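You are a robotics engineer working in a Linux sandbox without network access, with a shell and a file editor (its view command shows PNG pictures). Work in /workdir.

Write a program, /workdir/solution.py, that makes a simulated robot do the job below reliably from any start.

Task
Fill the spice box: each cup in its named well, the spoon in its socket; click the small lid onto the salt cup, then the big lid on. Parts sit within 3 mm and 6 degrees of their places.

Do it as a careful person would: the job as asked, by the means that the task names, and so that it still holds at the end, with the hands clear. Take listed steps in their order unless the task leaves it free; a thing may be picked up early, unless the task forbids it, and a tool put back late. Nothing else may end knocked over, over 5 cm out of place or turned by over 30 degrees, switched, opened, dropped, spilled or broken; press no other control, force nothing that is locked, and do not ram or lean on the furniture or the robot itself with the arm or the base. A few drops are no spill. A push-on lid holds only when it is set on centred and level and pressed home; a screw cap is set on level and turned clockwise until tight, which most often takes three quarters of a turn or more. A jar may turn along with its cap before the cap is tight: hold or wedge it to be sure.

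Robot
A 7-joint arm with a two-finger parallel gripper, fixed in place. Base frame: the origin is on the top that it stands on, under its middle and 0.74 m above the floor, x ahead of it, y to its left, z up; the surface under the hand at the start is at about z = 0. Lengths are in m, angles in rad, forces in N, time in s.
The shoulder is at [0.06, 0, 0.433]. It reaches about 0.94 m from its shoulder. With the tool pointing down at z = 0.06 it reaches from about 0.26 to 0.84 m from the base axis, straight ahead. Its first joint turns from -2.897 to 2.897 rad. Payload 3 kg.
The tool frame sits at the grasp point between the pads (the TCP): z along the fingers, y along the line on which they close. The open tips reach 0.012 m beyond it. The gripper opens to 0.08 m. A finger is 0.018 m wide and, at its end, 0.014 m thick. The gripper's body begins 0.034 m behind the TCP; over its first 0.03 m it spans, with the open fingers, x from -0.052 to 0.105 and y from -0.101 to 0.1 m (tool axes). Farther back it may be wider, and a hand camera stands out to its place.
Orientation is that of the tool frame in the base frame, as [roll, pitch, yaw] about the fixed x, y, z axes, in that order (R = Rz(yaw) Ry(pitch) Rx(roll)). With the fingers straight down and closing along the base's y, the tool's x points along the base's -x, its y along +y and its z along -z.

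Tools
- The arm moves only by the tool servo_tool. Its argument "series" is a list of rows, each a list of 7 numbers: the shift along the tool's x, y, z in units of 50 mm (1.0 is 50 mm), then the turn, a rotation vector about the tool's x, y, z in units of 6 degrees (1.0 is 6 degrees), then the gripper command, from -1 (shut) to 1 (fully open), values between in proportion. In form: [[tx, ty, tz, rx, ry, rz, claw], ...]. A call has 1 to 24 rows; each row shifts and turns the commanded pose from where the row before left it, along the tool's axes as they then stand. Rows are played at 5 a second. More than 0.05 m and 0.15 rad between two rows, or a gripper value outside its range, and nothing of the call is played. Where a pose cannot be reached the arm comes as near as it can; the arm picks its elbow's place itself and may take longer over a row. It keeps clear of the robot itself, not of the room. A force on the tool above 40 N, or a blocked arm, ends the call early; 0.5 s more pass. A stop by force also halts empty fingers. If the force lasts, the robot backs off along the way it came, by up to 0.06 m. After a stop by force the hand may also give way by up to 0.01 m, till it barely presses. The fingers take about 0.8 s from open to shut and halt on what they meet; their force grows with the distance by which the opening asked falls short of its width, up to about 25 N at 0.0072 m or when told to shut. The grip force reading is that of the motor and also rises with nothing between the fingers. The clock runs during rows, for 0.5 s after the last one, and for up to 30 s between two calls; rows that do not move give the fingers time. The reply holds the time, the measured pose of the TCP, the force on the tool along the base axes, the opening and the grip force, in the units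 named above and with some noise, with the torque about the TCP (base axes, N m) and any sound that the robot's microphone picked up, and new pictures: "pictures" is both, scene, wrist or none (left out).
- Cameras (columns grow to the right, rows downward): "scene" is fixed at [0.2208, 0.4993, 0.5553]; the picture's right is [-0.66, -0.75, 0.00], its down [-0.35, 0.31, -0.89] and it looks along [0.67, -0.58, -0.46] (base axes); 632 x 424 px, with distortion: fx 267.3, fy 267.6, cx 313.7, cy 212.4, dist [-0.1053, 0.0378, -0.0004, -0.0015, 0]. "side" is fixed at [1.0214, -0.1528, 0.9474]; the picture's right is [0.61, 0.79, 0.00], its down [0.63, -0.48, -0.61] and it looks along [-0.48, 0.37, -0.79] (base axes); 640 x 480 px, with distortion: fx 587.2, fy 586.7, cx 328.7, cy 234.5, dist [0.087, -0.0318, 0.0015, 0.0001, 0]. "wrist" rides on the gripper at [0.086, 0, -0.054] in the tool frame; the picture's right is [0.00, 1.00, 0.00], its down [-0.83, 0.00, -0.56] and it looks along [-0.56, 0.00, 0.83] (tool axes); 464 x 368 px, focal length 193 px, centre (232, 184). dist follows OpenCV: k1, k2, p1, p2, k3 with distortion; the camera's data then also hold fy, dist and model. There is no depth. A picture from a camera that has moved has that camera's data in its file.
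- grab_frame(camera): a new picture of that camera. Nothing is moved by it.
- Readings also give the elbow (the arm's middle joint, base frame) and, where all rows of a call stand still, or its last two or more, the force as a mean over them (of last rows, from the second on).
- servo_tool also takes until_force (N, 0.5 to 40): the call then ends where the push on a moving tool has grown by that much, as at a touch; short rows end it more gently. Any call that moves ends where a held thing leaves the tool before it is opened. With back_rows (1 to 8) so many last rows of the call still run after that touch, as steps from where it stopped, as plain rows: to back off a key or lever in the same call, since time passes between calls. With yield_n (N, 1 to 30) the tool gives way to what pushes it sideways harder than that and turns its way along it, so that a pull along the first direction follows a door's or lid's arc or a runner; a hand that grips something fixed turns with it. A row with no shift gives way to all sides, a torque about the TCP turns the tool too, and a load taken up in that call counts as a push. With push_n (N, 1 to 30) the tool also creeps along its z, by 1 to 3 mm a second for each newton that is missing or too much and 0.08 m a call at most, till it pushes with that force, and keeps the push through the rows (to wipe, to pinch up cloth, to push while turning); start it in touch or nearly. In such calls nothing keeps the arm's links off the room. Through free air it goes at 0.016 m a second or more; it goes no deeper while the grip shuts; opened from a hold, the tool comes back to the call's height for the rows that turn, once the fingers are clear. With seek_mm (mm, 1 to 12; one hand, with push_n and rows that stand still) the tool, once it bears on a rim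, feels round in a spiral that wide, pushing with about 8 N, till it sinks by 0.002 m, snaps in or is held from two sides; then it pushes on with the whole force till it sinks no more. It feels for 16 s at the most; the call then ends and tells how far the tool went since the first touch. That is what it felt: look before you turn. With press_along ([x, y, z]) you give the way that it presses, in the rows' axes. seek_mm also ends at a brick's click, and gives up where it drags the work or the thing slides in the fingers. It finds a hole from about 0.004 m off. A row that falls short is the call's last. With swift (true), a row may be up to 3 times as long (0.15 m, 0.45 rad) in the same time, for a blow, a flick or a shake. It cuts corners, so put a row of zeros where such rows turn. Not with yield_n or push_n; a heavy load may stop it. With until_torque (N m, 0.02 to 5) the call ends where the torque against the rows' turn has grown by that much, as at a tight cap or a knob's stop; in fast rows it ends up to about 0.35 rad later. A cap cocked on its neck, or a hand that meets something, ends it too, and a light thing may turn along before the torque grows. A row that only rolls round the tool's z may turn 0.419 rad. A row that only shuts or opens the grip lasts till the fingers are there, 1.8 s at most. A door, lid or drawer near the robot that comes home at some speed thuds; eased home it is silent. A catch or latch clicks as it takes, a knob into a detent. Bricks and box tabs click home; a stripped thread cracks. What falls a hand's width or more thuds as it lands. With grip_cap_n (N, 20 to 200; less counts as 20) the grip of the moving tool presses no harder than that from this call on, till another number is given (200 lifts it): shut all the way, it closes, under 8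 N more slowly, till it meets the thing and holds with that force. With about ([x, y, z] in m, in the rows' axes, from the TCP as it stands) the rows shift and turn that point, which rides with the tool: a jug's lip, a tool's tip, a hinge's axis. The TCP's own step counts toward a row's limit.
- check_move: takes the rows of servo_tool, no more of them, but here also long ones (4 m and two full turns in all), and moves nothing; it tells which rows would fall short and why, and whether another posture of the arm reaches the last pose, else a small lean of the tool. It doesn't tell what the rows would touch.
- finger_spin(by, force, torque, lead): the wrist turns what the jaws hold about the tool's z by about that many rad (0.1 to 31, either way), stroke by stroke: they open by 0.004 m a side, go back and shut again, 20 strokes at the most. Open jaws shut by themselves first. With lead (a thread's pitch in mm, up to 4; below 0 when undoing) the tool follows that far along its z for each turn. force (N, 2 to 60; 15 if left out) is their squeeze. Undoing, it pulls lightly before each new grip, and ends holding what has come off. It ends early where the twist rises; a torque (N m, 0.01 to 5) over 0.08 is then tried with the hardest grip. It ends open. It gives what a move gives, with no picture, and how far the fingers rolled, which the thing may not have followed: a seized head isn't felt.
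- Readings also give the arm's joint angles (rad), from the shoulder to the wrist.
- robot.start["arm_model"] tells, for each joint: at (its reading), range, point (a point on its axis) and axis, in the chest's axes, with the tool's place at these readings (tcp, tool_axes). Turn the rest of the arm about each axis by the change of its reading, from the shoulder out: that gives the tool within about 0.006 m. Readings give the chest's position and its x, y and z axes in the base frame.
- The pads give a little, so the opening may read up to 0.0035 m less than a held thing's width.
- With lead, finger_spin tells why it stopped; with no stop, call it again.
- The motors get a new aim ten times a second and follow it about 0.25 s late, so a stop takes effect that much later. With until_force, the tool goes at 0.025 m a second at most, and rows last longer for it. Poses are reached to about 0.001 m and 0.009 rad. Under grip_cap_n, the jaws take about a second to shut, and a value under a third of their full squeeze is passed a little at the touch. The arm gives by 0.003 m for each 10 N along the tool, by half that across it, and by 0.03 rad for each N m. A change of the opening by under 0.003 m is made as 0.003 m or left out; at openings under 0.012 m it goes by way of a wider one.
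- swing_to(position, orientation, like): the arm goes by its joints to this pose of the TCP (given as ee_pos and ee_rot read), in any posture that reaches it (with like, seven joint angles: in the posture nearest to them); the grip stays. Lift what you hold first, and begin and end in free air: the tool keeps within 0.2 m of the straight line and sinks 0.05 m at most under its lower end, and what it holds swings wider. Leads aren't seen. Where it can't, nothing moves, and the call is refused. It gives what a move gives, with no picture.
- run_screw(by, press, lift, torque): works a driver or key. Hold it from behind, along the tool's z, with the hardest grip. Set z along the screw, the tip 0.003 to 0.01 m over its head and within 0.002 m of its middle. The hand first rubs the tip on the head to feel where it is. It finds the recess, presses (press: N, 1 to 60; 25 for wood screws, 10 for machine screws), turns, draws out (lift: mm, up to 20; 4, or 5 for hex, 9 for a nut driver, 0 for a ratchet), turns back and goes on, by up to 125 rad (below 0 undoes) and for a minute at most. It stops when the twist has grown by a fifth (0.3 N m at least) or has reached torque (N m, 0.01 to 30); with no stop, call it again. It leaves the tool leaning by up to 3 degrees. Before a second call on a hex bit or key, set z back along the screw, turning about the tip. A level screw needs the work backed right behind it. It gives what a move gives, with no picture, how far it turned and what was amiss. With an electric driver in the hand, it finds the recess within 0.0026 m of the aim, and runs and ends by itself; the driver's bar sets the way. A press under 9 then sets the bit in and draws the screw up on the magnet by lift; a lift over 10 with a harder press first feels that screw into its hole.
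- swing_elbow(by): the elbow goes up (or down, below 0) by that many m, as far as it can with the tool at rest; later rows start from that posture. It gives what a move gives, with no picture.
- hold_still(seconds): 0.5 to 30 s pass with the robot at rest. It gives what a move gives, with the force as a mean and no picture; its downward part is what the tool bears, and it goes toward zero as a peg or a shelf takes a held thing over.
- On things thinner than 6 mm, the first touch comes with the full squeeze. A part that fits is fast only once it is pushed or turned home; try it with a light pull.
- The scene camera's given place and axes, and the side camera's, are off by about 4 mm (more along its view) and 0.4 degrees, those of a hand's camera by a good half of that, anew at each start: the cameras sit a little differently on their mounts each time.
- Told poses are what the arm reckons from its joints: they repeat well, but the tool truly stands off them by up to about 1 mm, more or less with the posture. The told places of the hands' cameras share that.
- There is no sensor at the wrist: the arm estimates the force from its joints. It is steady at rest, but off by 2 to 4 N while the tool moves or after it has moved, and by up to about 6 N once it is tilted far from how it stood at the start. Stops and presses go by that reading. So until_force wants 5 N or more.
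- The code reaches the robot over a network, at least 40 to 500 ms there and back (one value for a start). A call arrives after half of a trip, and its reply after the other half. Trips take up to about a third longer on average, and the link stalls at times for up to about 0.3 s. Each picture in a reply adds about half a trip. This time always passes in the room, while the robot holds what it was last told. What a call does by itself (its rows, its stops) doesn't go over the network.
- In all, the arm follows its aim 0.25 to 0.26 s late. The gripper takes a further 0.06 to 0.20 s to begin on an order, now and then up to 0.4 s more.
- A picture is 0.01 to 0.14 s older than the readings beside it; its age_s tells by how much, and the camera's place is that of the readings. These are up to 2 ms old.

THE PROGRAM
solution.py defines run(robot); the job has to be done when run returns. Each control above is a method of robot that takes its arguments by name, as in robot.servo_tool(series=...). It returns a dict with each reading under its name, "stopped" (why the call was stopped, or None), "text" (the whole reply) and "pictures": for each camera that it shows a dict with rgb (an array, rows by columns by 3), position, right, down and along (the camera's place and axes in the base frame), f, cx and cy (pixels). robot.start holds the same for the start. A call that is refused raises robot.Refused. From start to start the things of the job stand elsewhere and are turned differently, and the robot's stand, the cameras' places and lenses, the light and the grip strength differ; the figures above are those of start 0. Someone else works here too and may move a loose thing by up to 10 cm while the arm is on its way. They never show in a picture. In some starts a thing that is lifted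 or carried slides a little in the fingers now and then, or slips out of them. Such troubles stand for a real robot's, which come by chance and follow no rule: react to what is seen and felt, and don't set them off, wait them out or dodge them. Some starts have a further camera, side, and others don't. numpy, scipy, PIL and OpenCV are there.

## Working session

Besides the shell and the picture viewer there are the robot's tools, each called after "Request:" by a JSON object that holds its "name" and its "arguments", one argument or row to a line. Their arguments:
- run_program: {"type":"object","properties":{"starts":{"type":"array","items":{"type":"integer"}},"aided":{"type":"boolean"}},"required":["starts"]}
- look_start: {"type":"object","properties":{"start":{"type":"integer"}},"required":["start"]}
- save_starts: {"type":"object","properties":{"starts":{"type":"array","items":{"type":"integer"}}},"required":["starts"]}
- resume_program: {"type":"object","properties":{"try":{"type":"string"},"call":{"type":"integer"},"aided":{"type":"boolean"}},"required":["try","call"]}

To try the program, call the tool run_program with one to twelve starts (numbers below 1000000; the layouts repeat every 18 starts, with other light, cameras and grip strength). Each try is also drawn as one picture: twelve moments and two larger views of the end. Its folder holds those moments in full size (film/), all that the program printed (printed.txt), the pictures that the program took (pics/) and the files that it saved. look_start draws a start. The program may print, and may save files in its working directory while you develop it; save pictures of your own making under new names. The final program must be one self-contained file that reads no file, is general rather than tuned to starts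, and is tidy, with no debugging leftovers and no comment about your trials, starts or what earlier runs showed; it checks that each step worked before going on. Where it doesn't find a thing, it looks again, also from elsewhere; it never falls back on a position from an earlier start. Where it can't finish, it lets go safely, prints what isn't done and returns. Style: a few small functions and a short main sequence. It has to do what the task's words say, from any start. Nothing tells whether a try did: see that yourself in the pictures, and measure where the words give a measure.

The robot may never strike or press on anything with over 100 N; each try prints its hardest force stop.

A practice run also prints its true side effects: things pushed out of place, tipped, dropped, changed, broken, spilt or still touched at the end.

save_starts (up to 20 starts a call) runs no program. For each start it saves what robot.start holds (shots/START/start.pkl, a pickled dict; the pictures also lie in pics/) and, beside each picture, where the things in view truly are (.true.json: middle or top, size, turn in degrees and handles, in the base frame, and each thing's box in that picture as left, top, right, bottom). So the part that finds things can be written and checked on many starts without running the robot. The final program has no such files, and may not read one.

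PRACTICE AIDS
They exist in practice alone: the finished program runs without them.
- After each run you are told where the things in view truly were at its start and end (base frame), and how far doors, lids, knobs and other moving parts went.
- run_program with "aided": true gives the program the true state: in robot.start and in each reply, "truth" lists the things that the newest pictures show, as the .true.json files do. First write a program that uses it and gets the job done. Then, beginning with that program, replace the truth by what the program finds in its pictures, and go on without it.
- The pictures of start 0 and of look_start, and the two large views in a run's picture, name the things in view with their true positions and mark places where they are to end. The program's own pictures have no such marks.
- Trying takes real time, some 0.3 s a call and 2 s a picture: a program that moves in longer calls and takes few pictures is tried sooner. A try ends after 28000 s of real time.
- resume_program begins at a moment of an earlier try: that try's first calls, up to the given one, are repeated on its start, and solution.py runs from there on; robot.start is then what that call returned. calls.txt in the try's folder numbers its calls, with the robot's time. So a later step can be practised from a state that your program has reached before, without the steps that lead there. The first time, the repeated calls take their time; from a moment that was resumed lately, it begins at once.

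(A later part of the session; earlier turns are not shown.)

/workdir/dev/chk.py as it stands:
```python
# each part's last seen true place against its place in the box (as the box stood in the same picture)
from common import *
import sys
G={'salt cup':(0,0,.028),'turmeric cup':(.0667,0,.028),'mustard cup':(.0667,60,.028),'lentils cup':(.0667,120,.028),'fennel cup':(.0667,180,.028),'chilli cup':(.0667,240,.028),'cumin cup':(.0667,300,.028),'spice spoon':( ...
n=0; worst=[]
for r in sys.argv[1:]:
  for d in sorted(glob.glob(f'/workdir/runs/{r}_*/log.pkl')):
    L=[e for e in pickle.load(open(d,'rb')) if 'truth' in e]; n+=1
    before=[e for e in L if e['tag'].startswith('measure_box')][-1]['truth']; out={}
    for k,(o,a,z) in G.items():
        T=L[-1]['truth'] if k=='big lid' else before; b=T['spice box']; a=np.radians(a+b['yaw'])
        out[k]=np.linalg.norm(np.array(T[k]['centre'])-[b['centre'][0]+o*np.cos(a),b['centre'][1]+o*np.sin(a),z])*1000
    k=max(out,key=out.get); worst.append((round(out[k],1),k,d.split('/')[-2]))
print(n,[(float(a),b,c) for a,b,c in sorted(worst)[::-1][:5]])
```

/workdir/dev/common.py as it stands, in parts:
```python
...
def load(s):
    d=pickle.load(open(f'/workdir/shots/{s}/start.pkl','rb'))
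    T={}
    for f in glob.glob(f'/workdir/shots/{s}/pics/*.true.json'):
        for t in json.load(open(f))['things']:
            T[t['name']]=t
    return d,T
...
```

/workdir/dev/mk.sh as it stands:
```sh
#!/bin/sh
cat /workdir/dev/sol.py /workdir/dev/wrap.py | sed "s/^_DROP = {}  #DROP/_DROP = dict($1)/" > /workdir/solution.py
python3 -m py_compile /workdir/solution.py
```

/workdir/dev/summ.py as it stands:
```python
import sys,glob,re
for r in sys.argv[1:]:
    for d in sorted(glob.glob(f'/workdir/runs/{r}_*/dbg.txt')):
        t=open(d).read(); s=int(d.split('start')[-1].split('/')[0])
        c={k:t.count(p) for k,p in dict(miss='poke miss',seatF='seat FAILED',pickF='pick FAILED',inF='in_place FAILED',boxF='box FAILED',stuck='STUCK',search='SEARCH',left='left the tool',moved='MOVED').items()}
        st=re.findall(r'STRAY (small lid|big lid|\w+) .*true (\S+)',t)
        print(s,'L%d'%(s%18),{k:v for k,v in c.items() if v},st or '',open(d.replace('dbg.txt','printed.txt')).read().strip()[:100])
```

Request:
{"name": "run_program", "arguments": {
  "starts": [459,460,461,462,463,464,465,466,467,468,470,471],
  "aided": true
}}

```text
start 459: the program ran to its end; ended at 351 s after 185 calls; force stops 0; side effects: none; picture: runs/056_start459/film.png
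truly, at the start (base frame, m): spice box middle [0.541, 0.244, 0.027], turned 51.0 degrees; salt cup middle [0.312, -0.117, 0.026], turned 39.0 degrees; turmeric cup middle [0.385, 0.064, 0.026], turned 39.0 degrees; mustard cup middle [0.245, -0.17, 0.026], turned 39.0 degrees; lentils cup middle [0.318, 0.011, 0.026], turned 39.0 degrees; fennel cup middle [0.185, -0.095, 0.026], turned 39.0 degrees; chilli cup middle [0.252, -0.042, 0.026], turned 39.0 degrees; cumin cup middle [0.378, -0.064, 0.026], turned 39.0 degrees; spice spoon middle [0.454, 0.058, 0.032], turned 39.0 degrees; small lid middle [0.446, -0.013, 0.015], turned 39.0 degrees; big lid middle [0.728, 0.422, 0.024], turned 45.0 degrees; blue tray middle [0.325, -0.045, 0.014], turned 39.0 degrees
truly, at the end (base frame, m): spice box middle [0.54, 0.243, 0.027], turned 51.0 degrees; salt cup middle [0.54, 0.243, 0.028], turned 88.0 degrees; turmeric cup middle [0.582, 0.294, 0.028], turned 59.0 degrees; mustard cup middle [0.516, 0.305, 0.028], turned 124.0 degrees; lentils cup middle [0.474, 0.253, 0.028], turned 69.0 degrees; fennel cup middle [0.497, 0.191, 0.028], turned 74.0 degrees; chilli cup middle [0.563, 0.18, 0.028], turned 134.0 degrees; cumin cup middle [0.606, 0.232, 0.028], turned 80.0 degrees; spice spoon middle [0.474, 0.297, 0.034], turned 51.0 degrees; small lid middle [0.54, 0.243, 0.053], turned 69.0 degrees; big lid middle [0.54, 0.243, 0.068], turned 39.0 degrees; blue tray middle [0.325, -0.045, 0.014], turned 39.0 degrees

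start 460: the program ran to its end; ended at 391 s after 182 calls; force stops 0; side effects: none; picture: runs/056_start460/film.png
truly, at the start (base frame, m): spice box middle [0.557, 0.141, 0.027], turned 46.0 degrees; salt cup middle [0.334, -0.179, 0.026], turned 45.0 degrees; turmeric cup middle [0.387, 0.009, 0.026], turned 45.0 degrees; mustard cup middle [0.274, -0.239, 0.026], turned 45.0 degrees; lentils cup middle [0.327, -0.051, 0.026], turned 45.0 degrees; fennel cup middle [0.207, -0.171, 0.026], turned 45.0 degrees; chilli cup middle [0.267, -0.111, 0.026], turned 45.0 degrees; cumin cup middle [0.395, -0.119, 0.026], turned 45.0 degrees; spice spoon middle [0.456, 0.011, 0.032], turned 45.0 degrees; small lid middle [0.456, -0.06, 0.015], turned 45.0 degrees; big lid middle [0.795, 0.31, 0.024], turned 26.0 degrees; blue tray middle [0.339, -0.106, 0.014], turned 45.0 degrees
truly, at the end (base frame, m): spice box middle [0.557, 0.141, 0.027], turned 46.0 degrees; salt cup middle [0.557, 0.141, 0.028], turned 95.0 degrees; turmeric cup middle [0.604, 0.189, 0.028], turned 65.0 degrees; mustard cup middle [0.538, 0.205, 0.028], turned 115.0 degrees; lentils cup middle [0.491, 0.158, 0.028], turned 74.0 degrees; fennel cup middle [0.51, 0.092, 0.028], turned 95.0 degrees; chilli cup middle [0.576, 0.076, 0.028], turned 120.0 degrees; cumin cup middle [0.621, 0.125, 0.028], turned 70.0 degrees; spice spoon middle [0.495, 0.201, 0.034], turned 46.0 degrees; small lid middle [0.557, 0.141, 0.053], turned 70.0 degrees; big lid middle [0.557, 0.141, 0.068], turned 31.0 degrees; blue tray middle [0.339, -0.106, 0.014], turned 45.0 degrees

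start 461: the program ran to its end; ended at 500 s after 239 calls; force stops 0; side effects: none; picture: runs/056_start461/film.png
truly, at the start (base frame, m): spice box middle [0.523, 0.313, 0.027], turned 49.0 degrees; salt cup middle [0.334, -0.037, 0.026], turned 45.0 degrees; turmeric cup middle [0.387, 0.151, 0.026], turned 45.0 degrees; mustard cup middle [0.274, -0.098, 0.026], turned 45.0 degrees; lentils cup middle [0.327, 0.091, 0.026], turned 45.0 degrees; fennel cup middle [0.206, -0.03, 0.026], turned 45.0 degrees; chilli cup middle [0.267, 0.03, 0.026], turned 45.0 degrees; cumin cup middle [0.395, 0.023, 0.026], turned 45.0 degrees; spice spoon middle [0.456, 0.152, 0.032], turned 45.0 degrees; small lid middle [0.456, 0.081, 0.015], turned 45.0 degrees; big lid middle [0.734, 0.476, 0.024], turned 46.0 degrees; blue tray middle [0.339, 0.035, 0.014], turned 45.0 degrees
truly, at the end (base frame, m): spice box middle [0.522, 0.311, 0.027], turned 49.0 degrees; salt cup middle [0.521, 0.311, 0.028], turned 91.0 degrees; turmeric cup middle [0.566, 0.361, 0.028], turned 64.0 degrees; mustard cup middle [0.5, 0.374, 0.028], turned 50.0 degrees; lentils cup middle [0.455, 0.324, 0.028], turned 65.0 degrees; fennel cup middle [0.478, 0.26, 0.028], turned -75.0 degrees; chilli cup middle [0.543, 0.247, 0.028], turned 136.0 degrees; cumin cup middle [0.588, 0.297, 0.028], turned 70.0 degrees; spice spoon middle [0.458, 0.368, 0.034], turned 46.0 degrees; small lid middle [0.521, 0.311, 0.053], turned 70.0 degrees; big lid middle [0.522, 0.311, 0.068], turned -121.0 degrees; blue tray middle [0.34, 0.035, 0.014], turned 45.0 degrees

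start 462: the program ran to its end; ended at 416 s after 187 calls; force stops 0; side effects: none; picture: runs/056_start462/film.png
truly, at the start (base frame, m): spice box middle [0.316, 0.278, 0.027], turned -159.0 degrees; salt cup middle [0.724, 0.356, 0.026], turned 174.0 degrees; turmeric cup middle [0.545, 0.277, 0.026], turned 174.0 degrees; mustard cup middle [0.808, 0.347, 0.026], turned 174.0 degrees; lentils cup middle [0.629, 0.269, 0.026], turned 174.0 degrees; fennel cup middle [0.799, 0.252, 0.026], turned 174.0 degrees; chilli cup middle [0.714, 0.26, 0.026], turned 174.0 degrees; cumin cup middle [0.639, 0.364, 0.026], turned 174.0 degrees; spice spoon middle [0.5, 0.33, 0.032], turned 174.0 degrees; small lid middle [0.555, 0.375, 0.015], turned 174.0 degrees; big lid middle [0.023, 0.31, 0.024], turned 173.0 degrees
truly, at the end (base frame, m): spice box middle [0.317, 0.279, 0.027], turned -158.0 degrees; salt cup middle [0.316, 0.279, 0.028], turned -171.0 degrees; turmeric cup middle [0.253, 0.255, 0.028], turned -159.0 degrees; mustard cup middle [0.306, 0.212, 0.028], turned 54.0 degrees; lentils cup middle [0.369, 0.238, 0.028], turned -176.0 degrees; fennel cup middle [0.379, 0.305, 0.028], turned -169.0 degrees; chilli cup middle [0.326, 0.346, 0.028], turned -154.0 degrees; cumin cup middle [0.265, 0.321, 0.028], turned -160.0 degrees; spice spoon middle [0.348, 0.2, 0.034], turned -159.0 degrees; small lid middle [0.316, 0.279, 0.053], turned -176.0 degrees; big lid middle [0.317, 0.279, 0.068], turned 2.0 degrees; blue tray middle [0.664, 0.314, 0.014], turned 174.0 degrees

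start 463: the program ran to its end; ended at 351 s after 175 calls; force stops 0; side effects: none; picture: runs/056_start463/film.png
truly, at the start (base frame, m): spice box middle [0.334, 0.306, 0.027], turned -176.0 degrees; salt cup middle [0.72, 0.372, 0.026], turned -175.0 degrees; turmeric cup middle [0.559, 0.262, 0.026], turned -175.0 degrees; mustard cup middle [0.804, 0.38, 0.026], turned -175.0 degrees; lentils cup middle [0.644, 0.269, 0.026], turned -175.0 degrees; fennel cup middle [0.813, 0.285, 0.026], turned -175.0 degrees; chilli cup middle [0.728, 0.277, 0.026], turned -175.0 degrees; cumin cup middle [0.635, 0.365, 0.026], turned -175.0 degrees; spice spoon middle [0.505, 0.305, 0.032], turned -175.0 degrees; small lid middle [0.55, 0.359, 0.015], turned -175.0 degrees; big lid middle [0.06, 0.293, 0.024], turned 173.0 degrees
truly, at the end (base frame, m): spice box middle [0.333, 0.306, 0.027], turned -176.0 degrees; salt cup middle [0.333, 0.306, 0.028], turned -155.0 degrees; turmeric cup middle [0.266, 0.302, 0.028], turned -145.0 degrees; mustard cup middle [0.304, 0.247, 0.028], turned 46.0 degrees; lentils cup middle [0.37, 0.25, 0.028], turned -160.0 degrees; fennel cup middle [0.4, 0.311, 0.028], turned -175.0 degrees; chilli cup middle [0.363, 0.366, 0.028], turned -144.0 degrees; cumin cup middle [0.297, 0.362, 0.028], turned -130.0 degrees; spice spoon middle [0.338, 0.221, 0.034], turned -176.0 degrees; small lid middle [0.333, 0.306, 0.053], turned -165.0 degrees; big lid middle [0.333, 0.306, 0.068], turned -17.0 degrees; blue tray middle [0.669, 0.32, 0.014], turned -175.0 degrees

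start 464: the program ran to its end; ended at 350 s after 180 calls; force stops 0; side effects: none; picture: runs/056_start464/film.png
truly, at the start (base frame, m): spice box middle [0.558, -0.258, 0.027], turned -3.0 degrees; salt cup middle [0.183, -0.306, 0.026], turned -3.0 degrees; turmeric cup middle [0.358, -0.22, 0.026], turned -3.0 degrees; mustard cup middle [0.098, -0.301, 0.026], turned -3.0 degrees; lentils cup middle [0.273, -0.215, 0.026], turned -3.0 degrees; fennel cup middle [0.103, -0.206, 0.026], turned -3.0 degrees; chilli cup middle [0.188, -0.21, 0.026], turned -3.0 degrees; cumin cup middle [0.267, -0.311, 0.026], turned -3.0 degrees; spice spoon middle [0.405, -0.271, 0.032], turned -3.0 degrees; small lid middle [0.352, -0.318, 0.015], turned -3.0 degrees; big lid middle [0.852, -0.262, 0.024], turned 6.0 degrees; blue tray middle [0.24, -0.261, 0.014], turned -3.0 degrees
truly, at the end (base frame, m): spice box middle [0.557, -0.258, 0.027], turned -3.0 degrees; salt cup middle [0.556, -0.257, 0.028], turned 38.0 degrees; turmeric cup middle [0.623, -0.261, 0.028], turned 8.0 degrees; mustard cup middle [0.593, -0.202, 0.028], turned 51.0 degrees; lentils cup middle [0.526, -0.198, 0.028], turned 17.0 degrees; fennel cup middle [0.489, -0.254, 0.028], turned 43.0 degrees; chilli cup middle [0.52, -0.315, 0.028], turned 52.0 degrees; cumin cup middle [0.587, -0.318, 0.028], turned 22.0 degrees; spice spoon middle [0.561, -0.173, 0.034], turned -3.0 degrees; small lid middle [0.556, -0.257, 0.053], turned 18.0 degrees; big lid middle [0.557, -0.258, 0.068], turned -3.0 degrees; blue tray middle [0.24, -0.262, 0.014], turned -3.0 degrees

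start 465: the program ran to its end; ended at 346 s after 172 calls; force stops 0; side effects: none; picture: runs/056_start465/film.png
truly, at the start (base frame, m): spice box middle [0.26, 0.492, 0.027], turned 91.0 degrees; salt cup middle [0.363, 0.11, 0.026], turned 90.0 degrees; turmeric cup middle [0.267, 0.28, 0.026], turned 90.0 degrees; mustard cup middle [0.363, 0.025, 0.026], turned 90.0 degrees; lentils cup middle [0.267, 0.195, 0.026], turned 90.0 degrees; fennel cup middle [0.267, 0.025, 0.026], turned 90.0 degrees; chilli cup middle [0.267, 0.11, 0.026], turned 90.0 degrees; cumin cup middle [0.363, 0.195, 0.026], turned 90.0 degrees; spice spoon middle [0.315, 0.33, 0.032], turned 90.0 degrees; small lid middle [0.365, 0.28, 0.015], turned 90.0 degrees; big lid middle [0.288, 0.76, 0.024], turned 106.0 degrees; blue tray middle [0.315, 0.165, 0.014], turned 90.0 degrees
truly, at the end (base frame, m): spice box middle [0.26, 0.491, 0.027], turned 91.0 degrees; salt cup middle [0.261, 0.492, 0.028], turned 140.0 degrees; turmeric cup middle [0.259, 0.559, 0.028], turned 103.0 degrees; mustard cup middle [0.202, 0.523, 0.028], turned 160.0 degrees; lentils cup middle [0.203, 0.456, 0.028], turned 105.0 degrees; fennel cup middle [0.262, 0.424, 0.028], turned 169.0 degrees; chilli cup middle [0.319, 0.459, 0.028], turned 164.0 degrees; cumin cup middle [0.317, 0.526, 0.028], turned 120.0 degrees; spice spoon middle [0.175, 0.49, 0.034], turned 90.0 degrees; small lid middle [0.261, 0.492, 0.053], turned 115.0 degrees; big lid middle [0.26, 0.491, 0.068], turned 101.0 degrees; blue tray middle [0.315, 0.165, 0.014], turned 90.0 degrees

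start 466: the program ran to its end; ended at 339 s after 183 calls; force stops 0; side effects: none; picture: runs/056_start466/film.png
truly, at the start (base frame, m): spice box middle [0.544, 0.225, 0.027], turned 38.0 degrees; salt cup middle [0.324, -0.12, 0.026], turned 47.0 degrees; turmeric cup middle [0.371, 0.07, 0.026], turned 47.0 degrees; mustard cup middle [0.266, -0.182, 0.026], turned 47.0 degrees; lentils cup middle [0.312, 0.008, 0.026], turned 47.0 degrees; fennel cup middle [0.196, -0.116, 0.026], turned 47.0 degrees; chilli cup middle [0.254, -0.054, 0.026], turned 47.0 degrees; cumin cup middle [0.382, -0.058, 0.026], turned 47.0 degrees; spice spoon middle [0.44, 0.074, 0.032], turned 47.0 degrees; small lid middle [0.442, 0.003, 0.015], turned 47.0 degrees; big lid middle [0.753, 0.406, 0.024], turned 43.0 degrees
truly, at the end (base frame, m): spice box middle [0.543, 0.226, 0.027], turned 38.0 degrees; salt cup middle [0.543, 0.225, 0.028], turned 96.0 degrees; turmeric cup middle [0.596, 0.267, 0.028], turned 59.0 degrees; mustard cup middle [0.533, 0.292, 0.028], turned 122.0 degrees; lentils cup middle [0.48, 0.25, 0.028], turned 77.0 degrees; fennel cup middle [0.491, 0.183, 0.028], turned 91.0 degrees; chilli cup middle [0.553, 0.159, 0.028], turned 116.0 degrees; cumin cup middle [0.605, 0.201, 0.028], turned 14.0 degrees; spice spoon middle [0.49, 0.293, 0.034], turned 38.0 degrees; small lid middle [0.543, 0.225, 0.053], turned 71.0 degrees; big lid middle [0.543, 0.226, 0.068], turned 37.0 degrees; blue tray middle [0.327, -0.047, 0.014], turned 47.0 degrees

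start 467: the program ran to its end; ended at 342 s after 180 calls; force stops 0; side effects: none; picture: runs/056_start467/film.png
truly, at the start (base frame, m): spice box middle [0.257, -0.519, 0.027], turned -40.0 degrees; salt cup middle [-0.073, -0.299, 0.026], turned -45.0 degrees; turmeric cup middle [0.115, -0.351, 0.026], turned -45.0 degrees; mustard cup middle [-0.133, -0.239, 0.026], turned -45.0 degrees; lentils cup middle [0.055, -0.291, 0.026], turned -45.0 degrees; fennel cup middle [-0.065, -0.171, 0.026], turned -45.0 degrees; chilli cup middle [-0.005, -0.231, 0.026], turned -45.0 degrees; cumin cup middle [-0.013, -0.359, 0.026], turned -45.0 degrees; spice spoon middle [0.117, -0.421, 0.032], turned -45.0 degrees; small lid middle [0.046, -0.421, 0.015], turned -45.0 degrees; big lid middle [0.424, -0.734, 0.024], turned -32.0 degrees; blue tray middle [0.0, -0.304, 0.014], turned -45.0 degrees
truly, at the end (base frame, m): spice box middle [0.257, -0.518, 0.027], turned -40.0 degrees; salt cup middle [0.257, -0.518, 0.028], turned -1.0 degrees; turmeric cup middle [0.308, -0.561, 0.028], turned -31.0 degrees; mustard cup middle [0.319, -0.495, 0.028], turned 20.0 degrees; lentils cup middle [0.269, -0.451, 0.028], turned -20.0 degrees; fennel cup middle [0.206, -0.474, 0.028], turned 9.0 degrees; chilli cup middle [0.193, -0.54, 0.028], turned -100.0 degrees; cumin cup middle [0.245, -0.583, 0.028], turned -16.0 degrees; spice spoon middle [0.312, -0.453, 0.034], turned -41.0 degrees; small lid middle [0.257, -0.518, 0.053], turned -20.0 degrees; big lid middle [0.257, -0.518, 0.068], turned 177.0 degrees; blue tray middle [0.0, -0.304, 0.014], turned -45.0 degrees

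start 468: the program ran to its end; ended at 486 s after 278 calls; force stops 0; side effects: none; picture: runs/056_start468/film.png
truly, at the start (base frame, m): spice box middle [0.553, 0.28, 0.027], turned 46.0 degrees; salt cup middle [0.37, -0.073, 0.026], turned 45.0 degrees; turmeric cup middle [0.422, 0.115, 0.026], turned 45.0 degrees; mustard cup middle [0.31, -0.133, 0.026], turned 45.0 degrees; lentils cup middle [0.362, 0.055, 0.026], turned 45.0 degrees; fennel cup middle [0.242, -0.065, 0.026], turned 45.0 degrees; chilli cup middle [0.302, -0.005, 0.026], turned 45.0 degrees; cumin cup middle [0.43, -0.013, 0.026], turned 45.0 degrees; spice spoon middle [0.491, 0.117, 0.032], turned 45.0 degrees; small lid middle [0.491, 0.046, 0.015], turned 45.0 degrees; big lid middle [0.813, 0.408, 0.024], turned 33.0 degrees
truly, at the end (base frame, m): spice box middle [0.552, 0.279, 0.027], turned 46.0 degrees; salt cup middle [0.553, 0.279, 0.028], turned 89.0 degrees; turmeric cup middle [0.598, 0.327, 0.028], turned 60.0 degrees; mustard cup middle [0.534, 0.344, 0.028], turned 114.0 degrees; lentils cup middle [0.487, 0.296, 0.028], turned 67.0 degrees; fennel cup middle [0.505, 0.232, 0.028], turned 111.0 degrees; chilli cup middle [0.571, 0.215, 0.028], turned 111.0 degrees; cumin cup middle [0.617, 0.263, 0.028], turned 74.0 degrees; spice spoon middle [0.49, 0.339, 0.034], turned 46.0 degrees; small lid middle [0.553, 0.279, 0.053], turned 69.0 degrees; big lid middle [0.552, 0.279, 0.068], turned -126.0 degrees; blue tray middle [0.376, -0.001, 0.014], turned 45.0 degrees

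start 470: the program ran to its end; ended at 407 s after 200 calls; force stops 0; side effects: none; picture: runs/056_start470/film.png
truly, at the start (base frame, m): spice box middle [0.531, 0.302, 0.027], turned 56.0 degrees; salt cup middle [0.334, -0.037, 0.026], turned 45.0 degrees; turmeric cup middle [0.387, 0.151, 0.026], turned 45.0 degrees; mustard cup middle [0.274, -0.098, 0.026], turned 45.0 degrees; lentils cup middle [0.327, 0.091, 0.026], turned 45.0 degrees; fennel cup middle [0.206, -0.03, 0.026], turned 45.0 degrees; chilli cup middle [0.267, 0.03, 0.026], turned 45.0 degrees; cumin cup middle [0.395, 0.023, 0.026], turned 45.0 degrees; spice spoon middle [0.456, 0.152, 0.032], turned 45.0 degrees; small lid middle [0.456, 0.081, 0.015], turned 45.0 degrees; big lid middle [0.744, 0.467, 0.024], turned 52.0 degrees; blue tray middle [0.339, 0.035, 0.014], turned 45.0 degrees
truly, at the end (base frame, m): spice box middle [0.529, 0.301, 0.027], turned 56.0 degrees; salt cup middle [0.528, 0.301, 0.028], turned 88.0 degrees; turmeric cup middle [0.567, 0.357, 0.028], turned 55.0 degrees; mustard cup middle [0.499, 0.361, 0.028], turned 68.0 degrees; lentils cup middle [0.462, 0.305, 0.028], turned 66.0 degrees; fennel cup middle [0.491, 0.245, 0.028], turned -75.0 degrees; chilli cup middle [0.558, 0.24, 0.028], turned 140.0 degrees; cumin cup middle [0.595, 0.297, 0.028], turned 75.0 degrees; spice spoon middle [0.458, 0.349, 0.034], turned 57.0 degrees; small lid middle [0.528, 0.301, 0.053], turned 67.0 degrees; big lid middle [0.529, 0.301, 0.068], turned -106.0 degrees; blue tray middle [0.34, 0.035, 0.014], turned 45.0 degrees

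start 471: the program ran to its end; ended at 644 s after 281 calls; force stops 0; side effects: none; picture: runs/056_start471/film.png
truly, at the start (base frame, m): spice box middle [0.35, 0.04, 0.027], turned 140.0 degrees; salt cup middle [0.705, -0.188, 0.026], turned 131.0 degrees; turmeric cup middle [0.521, -0.124, 0.026], turned 131.0 degrees; mustard cup middle [0.761, -0.252, 0.026], turned 131.0 degrees; lentils cup middle [0.577, -0.188, 0.026], turned 131.0 degrees; fennel cup middle [0.689, -0.316, 0.026], turned 131.0 degrees; chilli cup middle [0.633, -0.252, 0.026], turned 131.0 degrees; cumin cup middle [0.649, -0.125, 0.026], turned 131.0 degrees; spice spoon middle [0.524, -0.055, 0.032], turned 131.0 degrees; small lid middle [0.594, -0.059, 0.015], turned 131.0 degrees; big lid middle [0.165, 0.271, 0.024], turned 123.0 degrees; blue tray middle [0.632, -0.179, 0.014], turned 131.0 degrees
truly, at the end (base frame, m): spice box middle [0.348, 0.039, 0.027], turned 140.0 degrees; salt cup middle [0.348, 0.039, 0.028], turned 155.0 degrees; turmeric cup middle [0.296, 0.083, 0.028], turned 165.0 degrees; mustard cup middle [0.285, 0.016, 0.028], turned 82.0 degrees; lentils cup middle [0.337, -0.026, 0.028], turned 145.0 degrees; fennel cup middle [0.4, -0.004, 0.028], turned 156.0 degrees; chilli cup middle [0.412, 0.062, 0.028], turned 167.0 degrees; cumin cup middle [0.359, 0.105, 0.028], turned 165.0 degrees; spice spoon middle [0.294, -0.027, 0.034], turned 139.0 degrees; small lid middle [0.348, 0.039, 0.053], turned 146.0 degrees; big lid middle [0.348, 0.039, 0.068], turned -16.0 degrees; blue tray middle [0.633, -0.179, 0.014], turned 131.0 degrees
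```

```bash
cd /workdir/dev; cp sol.py ../solution.py; python3 chk.py 056; python3 summ.py 056; for f in ../runs/056_*/dbg.txt; do echo -n "${f##*start} "; sed -n '/PART spoon/,/PART small/p' $f | grep -c "poke miss"; done | tr '\n' ' '; grep -v "box ok" ../runs/056_start471/dbg.txt | grep -v -E "in_place ok|seat ok|poke ok" | cut -c1-120 | sed -n 3,60p
```

```text
12 [(2.1, 'fennel cup', '056_start462'), (2.0, 'spice spoon', '056_start463'), (1.8, 'lentils cup', '056_start465'), (1.7, 'spice spoon', '056_start468'), (1.6, 'chilli cup', '056_start471')]
459 L9 {'search': 1}  
460 L10 {'miss': 3}  
461 L11 {'miss': 6, 'seatF': 1, 'search': 1, 'left': 1} [('salt', '0')] 
462 L12 {'miss': 4, 'search': 2}  
463 L13 {'miss': 1, 'inF': 1, 'search': 1}  
464 L14 {'miss': 2, 'moved': 1}  
465 L15 {}  
466 L16 {'pickF': 1, 'search': 1, 'moved': 2}  
467 L17 {'miss': 3}  
468 L0 {'miss': 22, 'seatF': 2, 'moved': 2}  
470 L2 {'miss': 2, 'search': 1}  
471 L3 {'miss': 7, 'seatF': 1, 'left': 2} [('turmeric', '0'), ('turmeric', '0'), ('lentils', '0')] 
459/dbg.txt 0 460/dbg.txt 2 461/dbg.txt 0 462/dbg.txt 0 463/dbg.txt 0 464/dbg.txt 0 465/dbg.txt 0 466/dbg.txt 0 467/dbg.txt 0 468/dbg.txt 0 470/dbg.txt 0 471/dbg.txt 0   39.4 PART turmeric [ 0.52   -0.1242  0.0474] err [-1.  -0.2] sup 1.00
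  47.7   pick ok [ 0.52   -0.1242  0.0465] h-51 t-15 r0.476 off [-1.2  0.   2.6] gap 0.0520
  50.9   STOP stopped in row 14: the held thing left the tool; the commanded pose is now the measured on [0.3059, 0.0836
  50.9   resync [0.3059 0.0836 0.1191] h-50 t-15 r0.260 [-0.4  0.3  0.6  3.   0.2  0.1  0.6]
  57.5   fullbox
  74.3   stray 0.37 turmeric [0.3473 0.0684 0.0579] err [-2.  1. -4.] lean 3 true 0
 110.3   stray 0.38 turmeric [0.3476 0.0687 0.0578] err [-1.  1. -4.] lean 3 true 0
 110.3   STRAY turmeric [0.3483 0.0676 0.061 ] err [-1.  1. -0.] lean 0 true 0
 110.3   ASIDE [0.3483 0.0676 0.061 ] h+17 t+0 r0.296 -> [ 0.52   -0.1242  0.0475] h+15 t+0 r0.476
 135.6   pick ok [0.3483 0.0676 0.061 ] h+17 t+0 r0.296 off [ 0.   0.  -2.3] gap 0.0527
 143.6   SETDOWN [ 0.52   -0.1242  0.0475] h+15 t+0 r0.476
 143.6   RESCUED turmeric False
 163.8   stray 0.44 turmeric [ 0.5208 -0.1227  0.0438] err [-1.  0. -4.] lean 2 true 0
 198.3   stray 0.45 turmeric [ 0.5213 -0.123   0.0439] err [-1.  0. -4.] lean 2 true 0
 198.3   STRAY turmeric [ 0.5211 -0.1232  0.0468] err [-1.  0. -1.] lean 2 true 0
 198.3   RESCUED turmeric False
 221.7 PART turmeric [ 0.5212 -0.1238  0.0467] err [-0.8  0.2] sup 1.00
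 229.6   pick ok [ 0.5212 -0.1238  0.0458] h-51 t-15 r0.478 off [-0.2  0.   1. ] gap 0.0522
 250.4 PART lentils [ 0.5762 -0.1873  0.0474] err [-0.8  0.7] sup 1.00
 252.5   resync [ 0.5792 -0.1869  0.09  ] h+75 t+0 r0.552 [-0.5  0.7  0.1  2.1 -0.2  0.3 -1.2]
 259.1   STOP stopped in row 6: the held thing left the tool; the commanded pose is now the measured one [0.5753, -0.186
 259.1   resync [ 0.5753 -0.1869  0.0905] h+74 t-0 r0.548 [-0.5  0.7  0.1  2.2 -0.2  0.3 -1.2]
 283.7   stray 0.45 lentils [ 0.5754 -0.1856  0.0451] err [-0.  1. -2.] lean 2 true 0
 319.2   stray 0.46 lentils [ 0.5765 -0.1863  0.0443] err [-1.  1. -3.] lean 3 true 0
 319.2   STRAY lentils [ 0.5755 -0.1862  0.0468] err [-0.  0. -1.] lean 1 true 0
 319.2   RESCUED lentils False
 337.4 PART lentils [ 0.576  -0.1859  0.0468] err [0.  1.1] sup 1.00
 345.4   pick ok [ 0.576  -0.1859  0.0443] h+74 t+0 r0.548 off [-0.8  0.   4. ] gap 0.0520
 353.2     poke miss [-0.  -1.   9.7]
 356.4     poke miss [ 0.6 -1.3 11.5]
 359.9     poke miss [ 1.  -0.7  9.9]
 363.3     poke miss [ 0.2 -1.2 11.4]
 366.7     poke miss [-0.  -0.8 10.8]
 370.1     poke miss [-0.6 -1.3 10.6]
 371.1   seat FAILED [ 0.3364 -0.0256  0.047 ] h+75 t+0 r0.278
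 379.5   SETDOWN [ 0.576  -0.1859  0.0443] h+74 t+0 r0.548
 383.7 PART lentils [ 0.5746 -0.1876  0.0467] err [-0.4  0.4] sup 1.00
 391.5   pick ok [ 0.5746 -0.1876  0.0442] h+74 t+0 r0.548 off [0.2 0.  3. ] gap 0.0520
 399.3     poke miss [ 0.3 -0.7  8.2]
 413.9 PART cumin [ 0.6486 -0.1243  0.0474] err [-0.4  0.7] sup 1.00
 421.9   pick ok [ 0.6486 -0.1243  0.0449] h+51 t+0 r0.602 off [-0.   0.   2.7] gap 0.0535
 435.0   resync [0.366  0.1212 0.1843] h+48 t-0 r0.329 [-0.1 -0.   0.5  2.9  0.   0.2 -0.8]
 443.4 PART chilli [ 0.6321 -0.2515  0.0474] err [-0.9  0.5] sup 1.00
 451.8   pick ok [ 0.6321 -0.2515  0.0449] h-2 t+0 r0.625 off [0.4 0.  3. ] gap 0.0530
 471.4 PART salt [ 0.7044 -0.1884  0.0474] err [-0.6 -0.4] sup 0.99
 479.5   pick ok [ 0.7044 -0.1884  0.0449] h+11 t+0 r0.671 off [0.3 0.  3. ] gap 0.0520
 500.3 PART fennel [ 0.6882 -0.3151  0.0474] err [-0.8  0.9] sup 1.00
 508.6   pick ok [ 0.6882 -0.3151  0.0449] h-39 t+0 r0.703 off [-0.4  0.   3.3] gap 0.0520
 528.9 PART mustard [ 0.761  -0.252   0.0474] err [-0.  0.] sup 1.00
 537.0   pick ok [ 0.761 -0.252  0.047] h+89 t-20 r0.745 off [1.2 0.  0.3] gap 0.0535
 558.3 PART spoon [ 0.5234 -0.0531  0.028 ] err [-0.6  1.9] yaw 127
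 566.8   pick ok [ 0.5234 -0.0531  0.0521] h-47 t-20 r0.466 off [ -0.8   0.  -23.4] gap 0.0047
 581.8 PART small lid [ 0.5945 -0.059   0.014 ] err [0.5 0. ] sup 0.96
 590.2   pick ok [ 0.5945 -0.059   0.028 ] h+16 t+0 r0.538 off [ -0.5   0.  -13. ] gap 0.0145
 597.7   heard snap
 607.5   drawn r 0.292
 612.0   fullbox
 618.4 PART big lid [0.1645 0.2716 0.02  ] err [-0.5  0.6] sup 1.00
```

```bash
cd /workdir/dev; sed -n '/PART spoon/,/PART small/p' ../runs/056_start460/dbg.txt | cut -c1-140; python3 t70.py >/dev/null; cat > t74.py <<'E'
from common import *
R=pickle.load(open('spoons.pkl','rb'))
def stats(rows,name,show=False):
    out=[]
    for r in rows:
        T=r['look']['truth'].get('spice spoon'); H=r['hover']['truth']
        if not T or 'spice spoon' not in H or H['spice spoon']['centre'][2]<0.07: continue
        y=np.radians(T['yaw']); e=r['err']
        b=H['spice box']; a=np.radians(b['yaw']); sock=np.array(b['centre'][:2])+0.0857*np.array([-np.sin(a),np.cos(a)])
        d=(np.array(H['spice spoon']['centre'][:2])-np.array(r['hover']['ee_pos'][:2]))*1000
        if abs(r['hover']['pose'][4])>0.01: d[:]=np.nan
        f=lambda v,y:[v@[np.cos(y),np.sin(y)],v@[-np.sin(y),np.cos(y)]]
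        out.append([*f(e,y),*f(d,a),H['spice spoon']['tilt']])
        if show: print(r['d'],np.round(out[-1],1),r['miss'])
    out=np.array(out); print(name,len(out),'mean',np.nanmean(out,0).round(2),'sd',np.nanstd(out,0).round(2))
stats([r for r in R if int(r['d'][:3])<55 and r['off']<15],'old')
stats([r for r in R if int(r['d'][:3])>=55],'new',True)
E
python3 t74.py
```

```text
 287.3 PART spoon [0.4571 0.0098 0.028 ] err [ 1.1 -1.2] yaw -138
 296.7   pick ok [0.4571 0.0098 0.05  ] h+41 t+0 r0.397 off [ -0.6   0.  -21.2] gap 0.0047
 300.7   box ok [0.5566 0.141 ] 45.73 err [-0.4 -0. ] sup 0.82
 304.7     poke miss [ 0.6 -0.3  6.5]
 309.0     poke miss [ 0.1 -0.9  6. ]
 313.2     poke ok [0.8 0.1 0.5]
 315.7   seat ok [0.4949 0.1997 0.067 ] h+22 t+0 r0.479
 318.4   box ok [0.557  0.1415] 45.85 err [0.  0.5] sup 0.85
 318.4   in_place ok sup 0.85 [0.495, 0.2, 0.034] 0
 323.1 PART small lid [ 0.4569 -0.0605  0.014 ] err [ 0.9 -0.5] sup 0.98
old 153 mean [ 0.58 -0.84 -0.53 -0.04  0.33] sd [0.65 0.7  0.97 0.52 0.47]
055_start450 [ 0.9 -1.9  0.4 -0.4  1. ] 0
055_start451 [ 0.5 -1.2  0.  -0.1  0. ] 0
055_start452 [-0.4 -1.2  0.4 -0.6  1. ] 0
055_start453 [ 2.2 -0.8  nan  nan  0. ] 0
055_start454 [0.1 0.3 nan nan 0. ] 0
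055_start455 [ 0.  -1.9 -0.1  0.3  0. ] 1
055_start456 [ 0.5 -0.9 -0.3 -0.3  1. ] 0
055_start457 [ 0.2 -1.1  0.9  0.6  1. ] 0
055_start458 [ 0.2 -1.6 -0.1  0.1  0. ] 0
055_start472 [ 0.4 -0.5  nan  nan  1. ] 0
055_start490 [-0.9  0.1  nan  nan  1. ] 0
055_start508 [-0.3 -0.2 -1.9  0.3  0. ] 0
056_start459 [-0.1 -1.2 -0.3 -0.1  0. ] 0
056_start460 [-0.1 -1.6 -0.8  0.7  0. ] 2
056_start461 [-0.2 -1.2 -0.4 -0.2  1. ] 0
056_start462 [ 0.7 -1.3  0.5 -0.1  0. ] 0
056_start463 [ 1.2 -0.7 -1.5 -0.4  1. ] 0
056_start464 [-1.1 -1.8  2.3  0.5  0. ] 0
056_start465 [-0.1 -1.2  1.2  0.8  0. ] 0
056_start466 [-1.1 -0.5  1.8  0.1  0. ] 0
056_start467 [-0.6 -0.6 -0.7 -0.4  1. ] 0
056_start468 [ 0.3 -1.6 -0.6 -0.1  0. ] 0
056_start470 [-0.7 -1.6  0.8  0.6  0. ] 0
056_start471 [ 1.8 -0.8  nan  nan  1. ] 0
new 24 mean [ 0.15 -1.04  0.09  0.07  0.42] sd [0.81 0.58 1.02 0.41 0.49]
```

```bash
cd /workdir/dev; cat > t75.py <<'E'
from common import *
import re
R=pickle.load(open('spoons.pkl','rb'))
v=[]
for r in R:
    p=re.findall(r'poke (ok|miss) \[(.*?)\]',r['seg']); z=[(a,float(b.split()[2])) for a,b in p]
    v+=[b for a,b in z if a=='ok']
    if len(z)>1 or (z and z[0][1]>1.5): print(r['d'],z)
print(np.percentile(v,[0,5,50,95,99,100]))
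for d in ('056_start460','055_start455','054_start5026'):
    L=pickle.load(open(f'/workdir/runs/{d}/log.pkl','rb')); print(d)
    for e in L:
        if e['tag']=='seat spoon' and e['ee_pos'][2]<0.1: print('  ',np.round(e['ee_pos'],4),'cmd z %.4f'%e['pose'][2],e['ft_force'],e['finger_gap'],(e['stopped'] or '')[:60])
E
python3 t75.py
```

```text
027_start4 [('miss', 7.2), ('ok', -0.3)]
029_start120 [('ok', 5.5)]
029_start121 [('ok', 5.7)]
034_start130 [('miss', 8.0), ('ok', -0.2)]
035_start148 [('miss', 9.0), ('ok', 5.7)]
037_start166 [('ok', 5.2)]
037_start176 [('ok', 5.8)]
038_start184 [('miss', 9.0), ('miss', 9.0), ('miss', 8.6), ('miss', 8.6), ('miss', 8.7), ('miss', 8.6), ('ok', 0.2)]
049_start418 [('miss', 8.2), ('ok', 0.4)]
054_start5026 [('miss', 8.4), ('ok', 5.2)]
055_start455 [('miss', 6.0), ('ok', -0.2)]
056_start460 [('miss', 6.5), ('miss', 6.0), ('ok', 0.5)]
[-1.  -0.6  0.   1.   5.7  5.8]
056_start460
   [0.4969 0.2015 0.0859] cmd z 0.0862 [1.1, 0.0, 1.2] 0.0047 
   [0.4963 0.201  0.0727] cmd z 0.0662 [1.9, -0.7, -0.5] 0.0047 stopped in row 5: the force on the tool changed by as much a
   [0.4959 0.2008 0.0874] cmd z 0.0882 [0.0, -0.7, 0.0] 0.0047 
   [0.4974 0.2021 0.0856] cmd z 0.0862 [0.8, -0.5, 1.1] 0.0047 
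   [0.4963 0.2013 0.0722] cmd z 0.0662 [0.7, 0.1, 0.3] 0.0047 stopped in row 5: the force on the tool changed by as much a
   [0.4964 0.2016 0.0885] cmd z 0.0882 [0.9, -0.5, 0.9] 0.0047 
   [0.4956 0.2001 0.0862] cmd z 0.0862 [1.4, -0.1, -0.3] 0.0047 
   [0.495  0.2008 0.0667] cmd z 0.0662 [3.8, 0.1, 0.5] 0.0047 
   [0.4939 0.2007 0.0664] cmd z 0.0662 [1.4, -0.2, 0.1] 0.0094 
   [0.4939 0.2005 0.0965] cmd z 0.0962 [0.2, 0.9, 0.1] 0.0094 
055_start455
   [0.1708 0.4972 0.0858] cmd z 0.0869 [0.5, 0.7, 1.4] 0.0046 
   [0.1704 0.4967 0.0729] cmd z 0.0669 [-0.1, 1.6, 2.4] 0.0046 stopped in row 5: the force on the tool changed by as much a
   [0.171  0.4959 0.0883] cmd z 0.0889 [0.2, 0.8, 1.1] 0.0046 
   [0.1713 0.4975 0.087 ] cmd z 0.0869 [-0.5, 0.7, 0.4] 0.0046 
   [0.1692 0.4981 0.0667] cmd z 0.0669 [0.3, 1.8, 1.4] 0.0046 
   [0.1691 0.4981 0.0667] cmd z 0.0669 [0.4, 1.8, 1.6] 0.0095 
   [0.1695 0.4977 0.0966] cmd z 0.0969 [1.0, 1.5, 0.0] 0.0095 
054_start5026
   [0.1581 0.2927 0.0875] cmd z 0.0878 [0.6, -0.8, 1.9] 0.0046 
   [0.1586 0.2929 0.0762] cmd z 0.0678 [-1.2, -1.7, 1.4] 0.0046 stopped in row 5: the force on the tool changed by as much a
   [0.1579 0.2923 0.0893] cmd z 0.0898 [-0.4, -1.0, 0.8] 0.0046 
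   [0.1581 0.2934 0.0871] cmd z 0.0878 [0.0, -0.6, 1.6] 0.0046 
   [0.158  0.2946 0.073 ] cmd z 0.0678 [-0.4, -0.8, 1.3] 0.0046 stopped in row 5: the force on the tool changed by as much a
   [0.1584 0.2931 0.0728] cmd z 0.0730 [-0.9, -1.1, 0.9] 0.0091 
```

```bash
cd /workdir/dev; sh mk.sh ""
```

```text
(no output)
```

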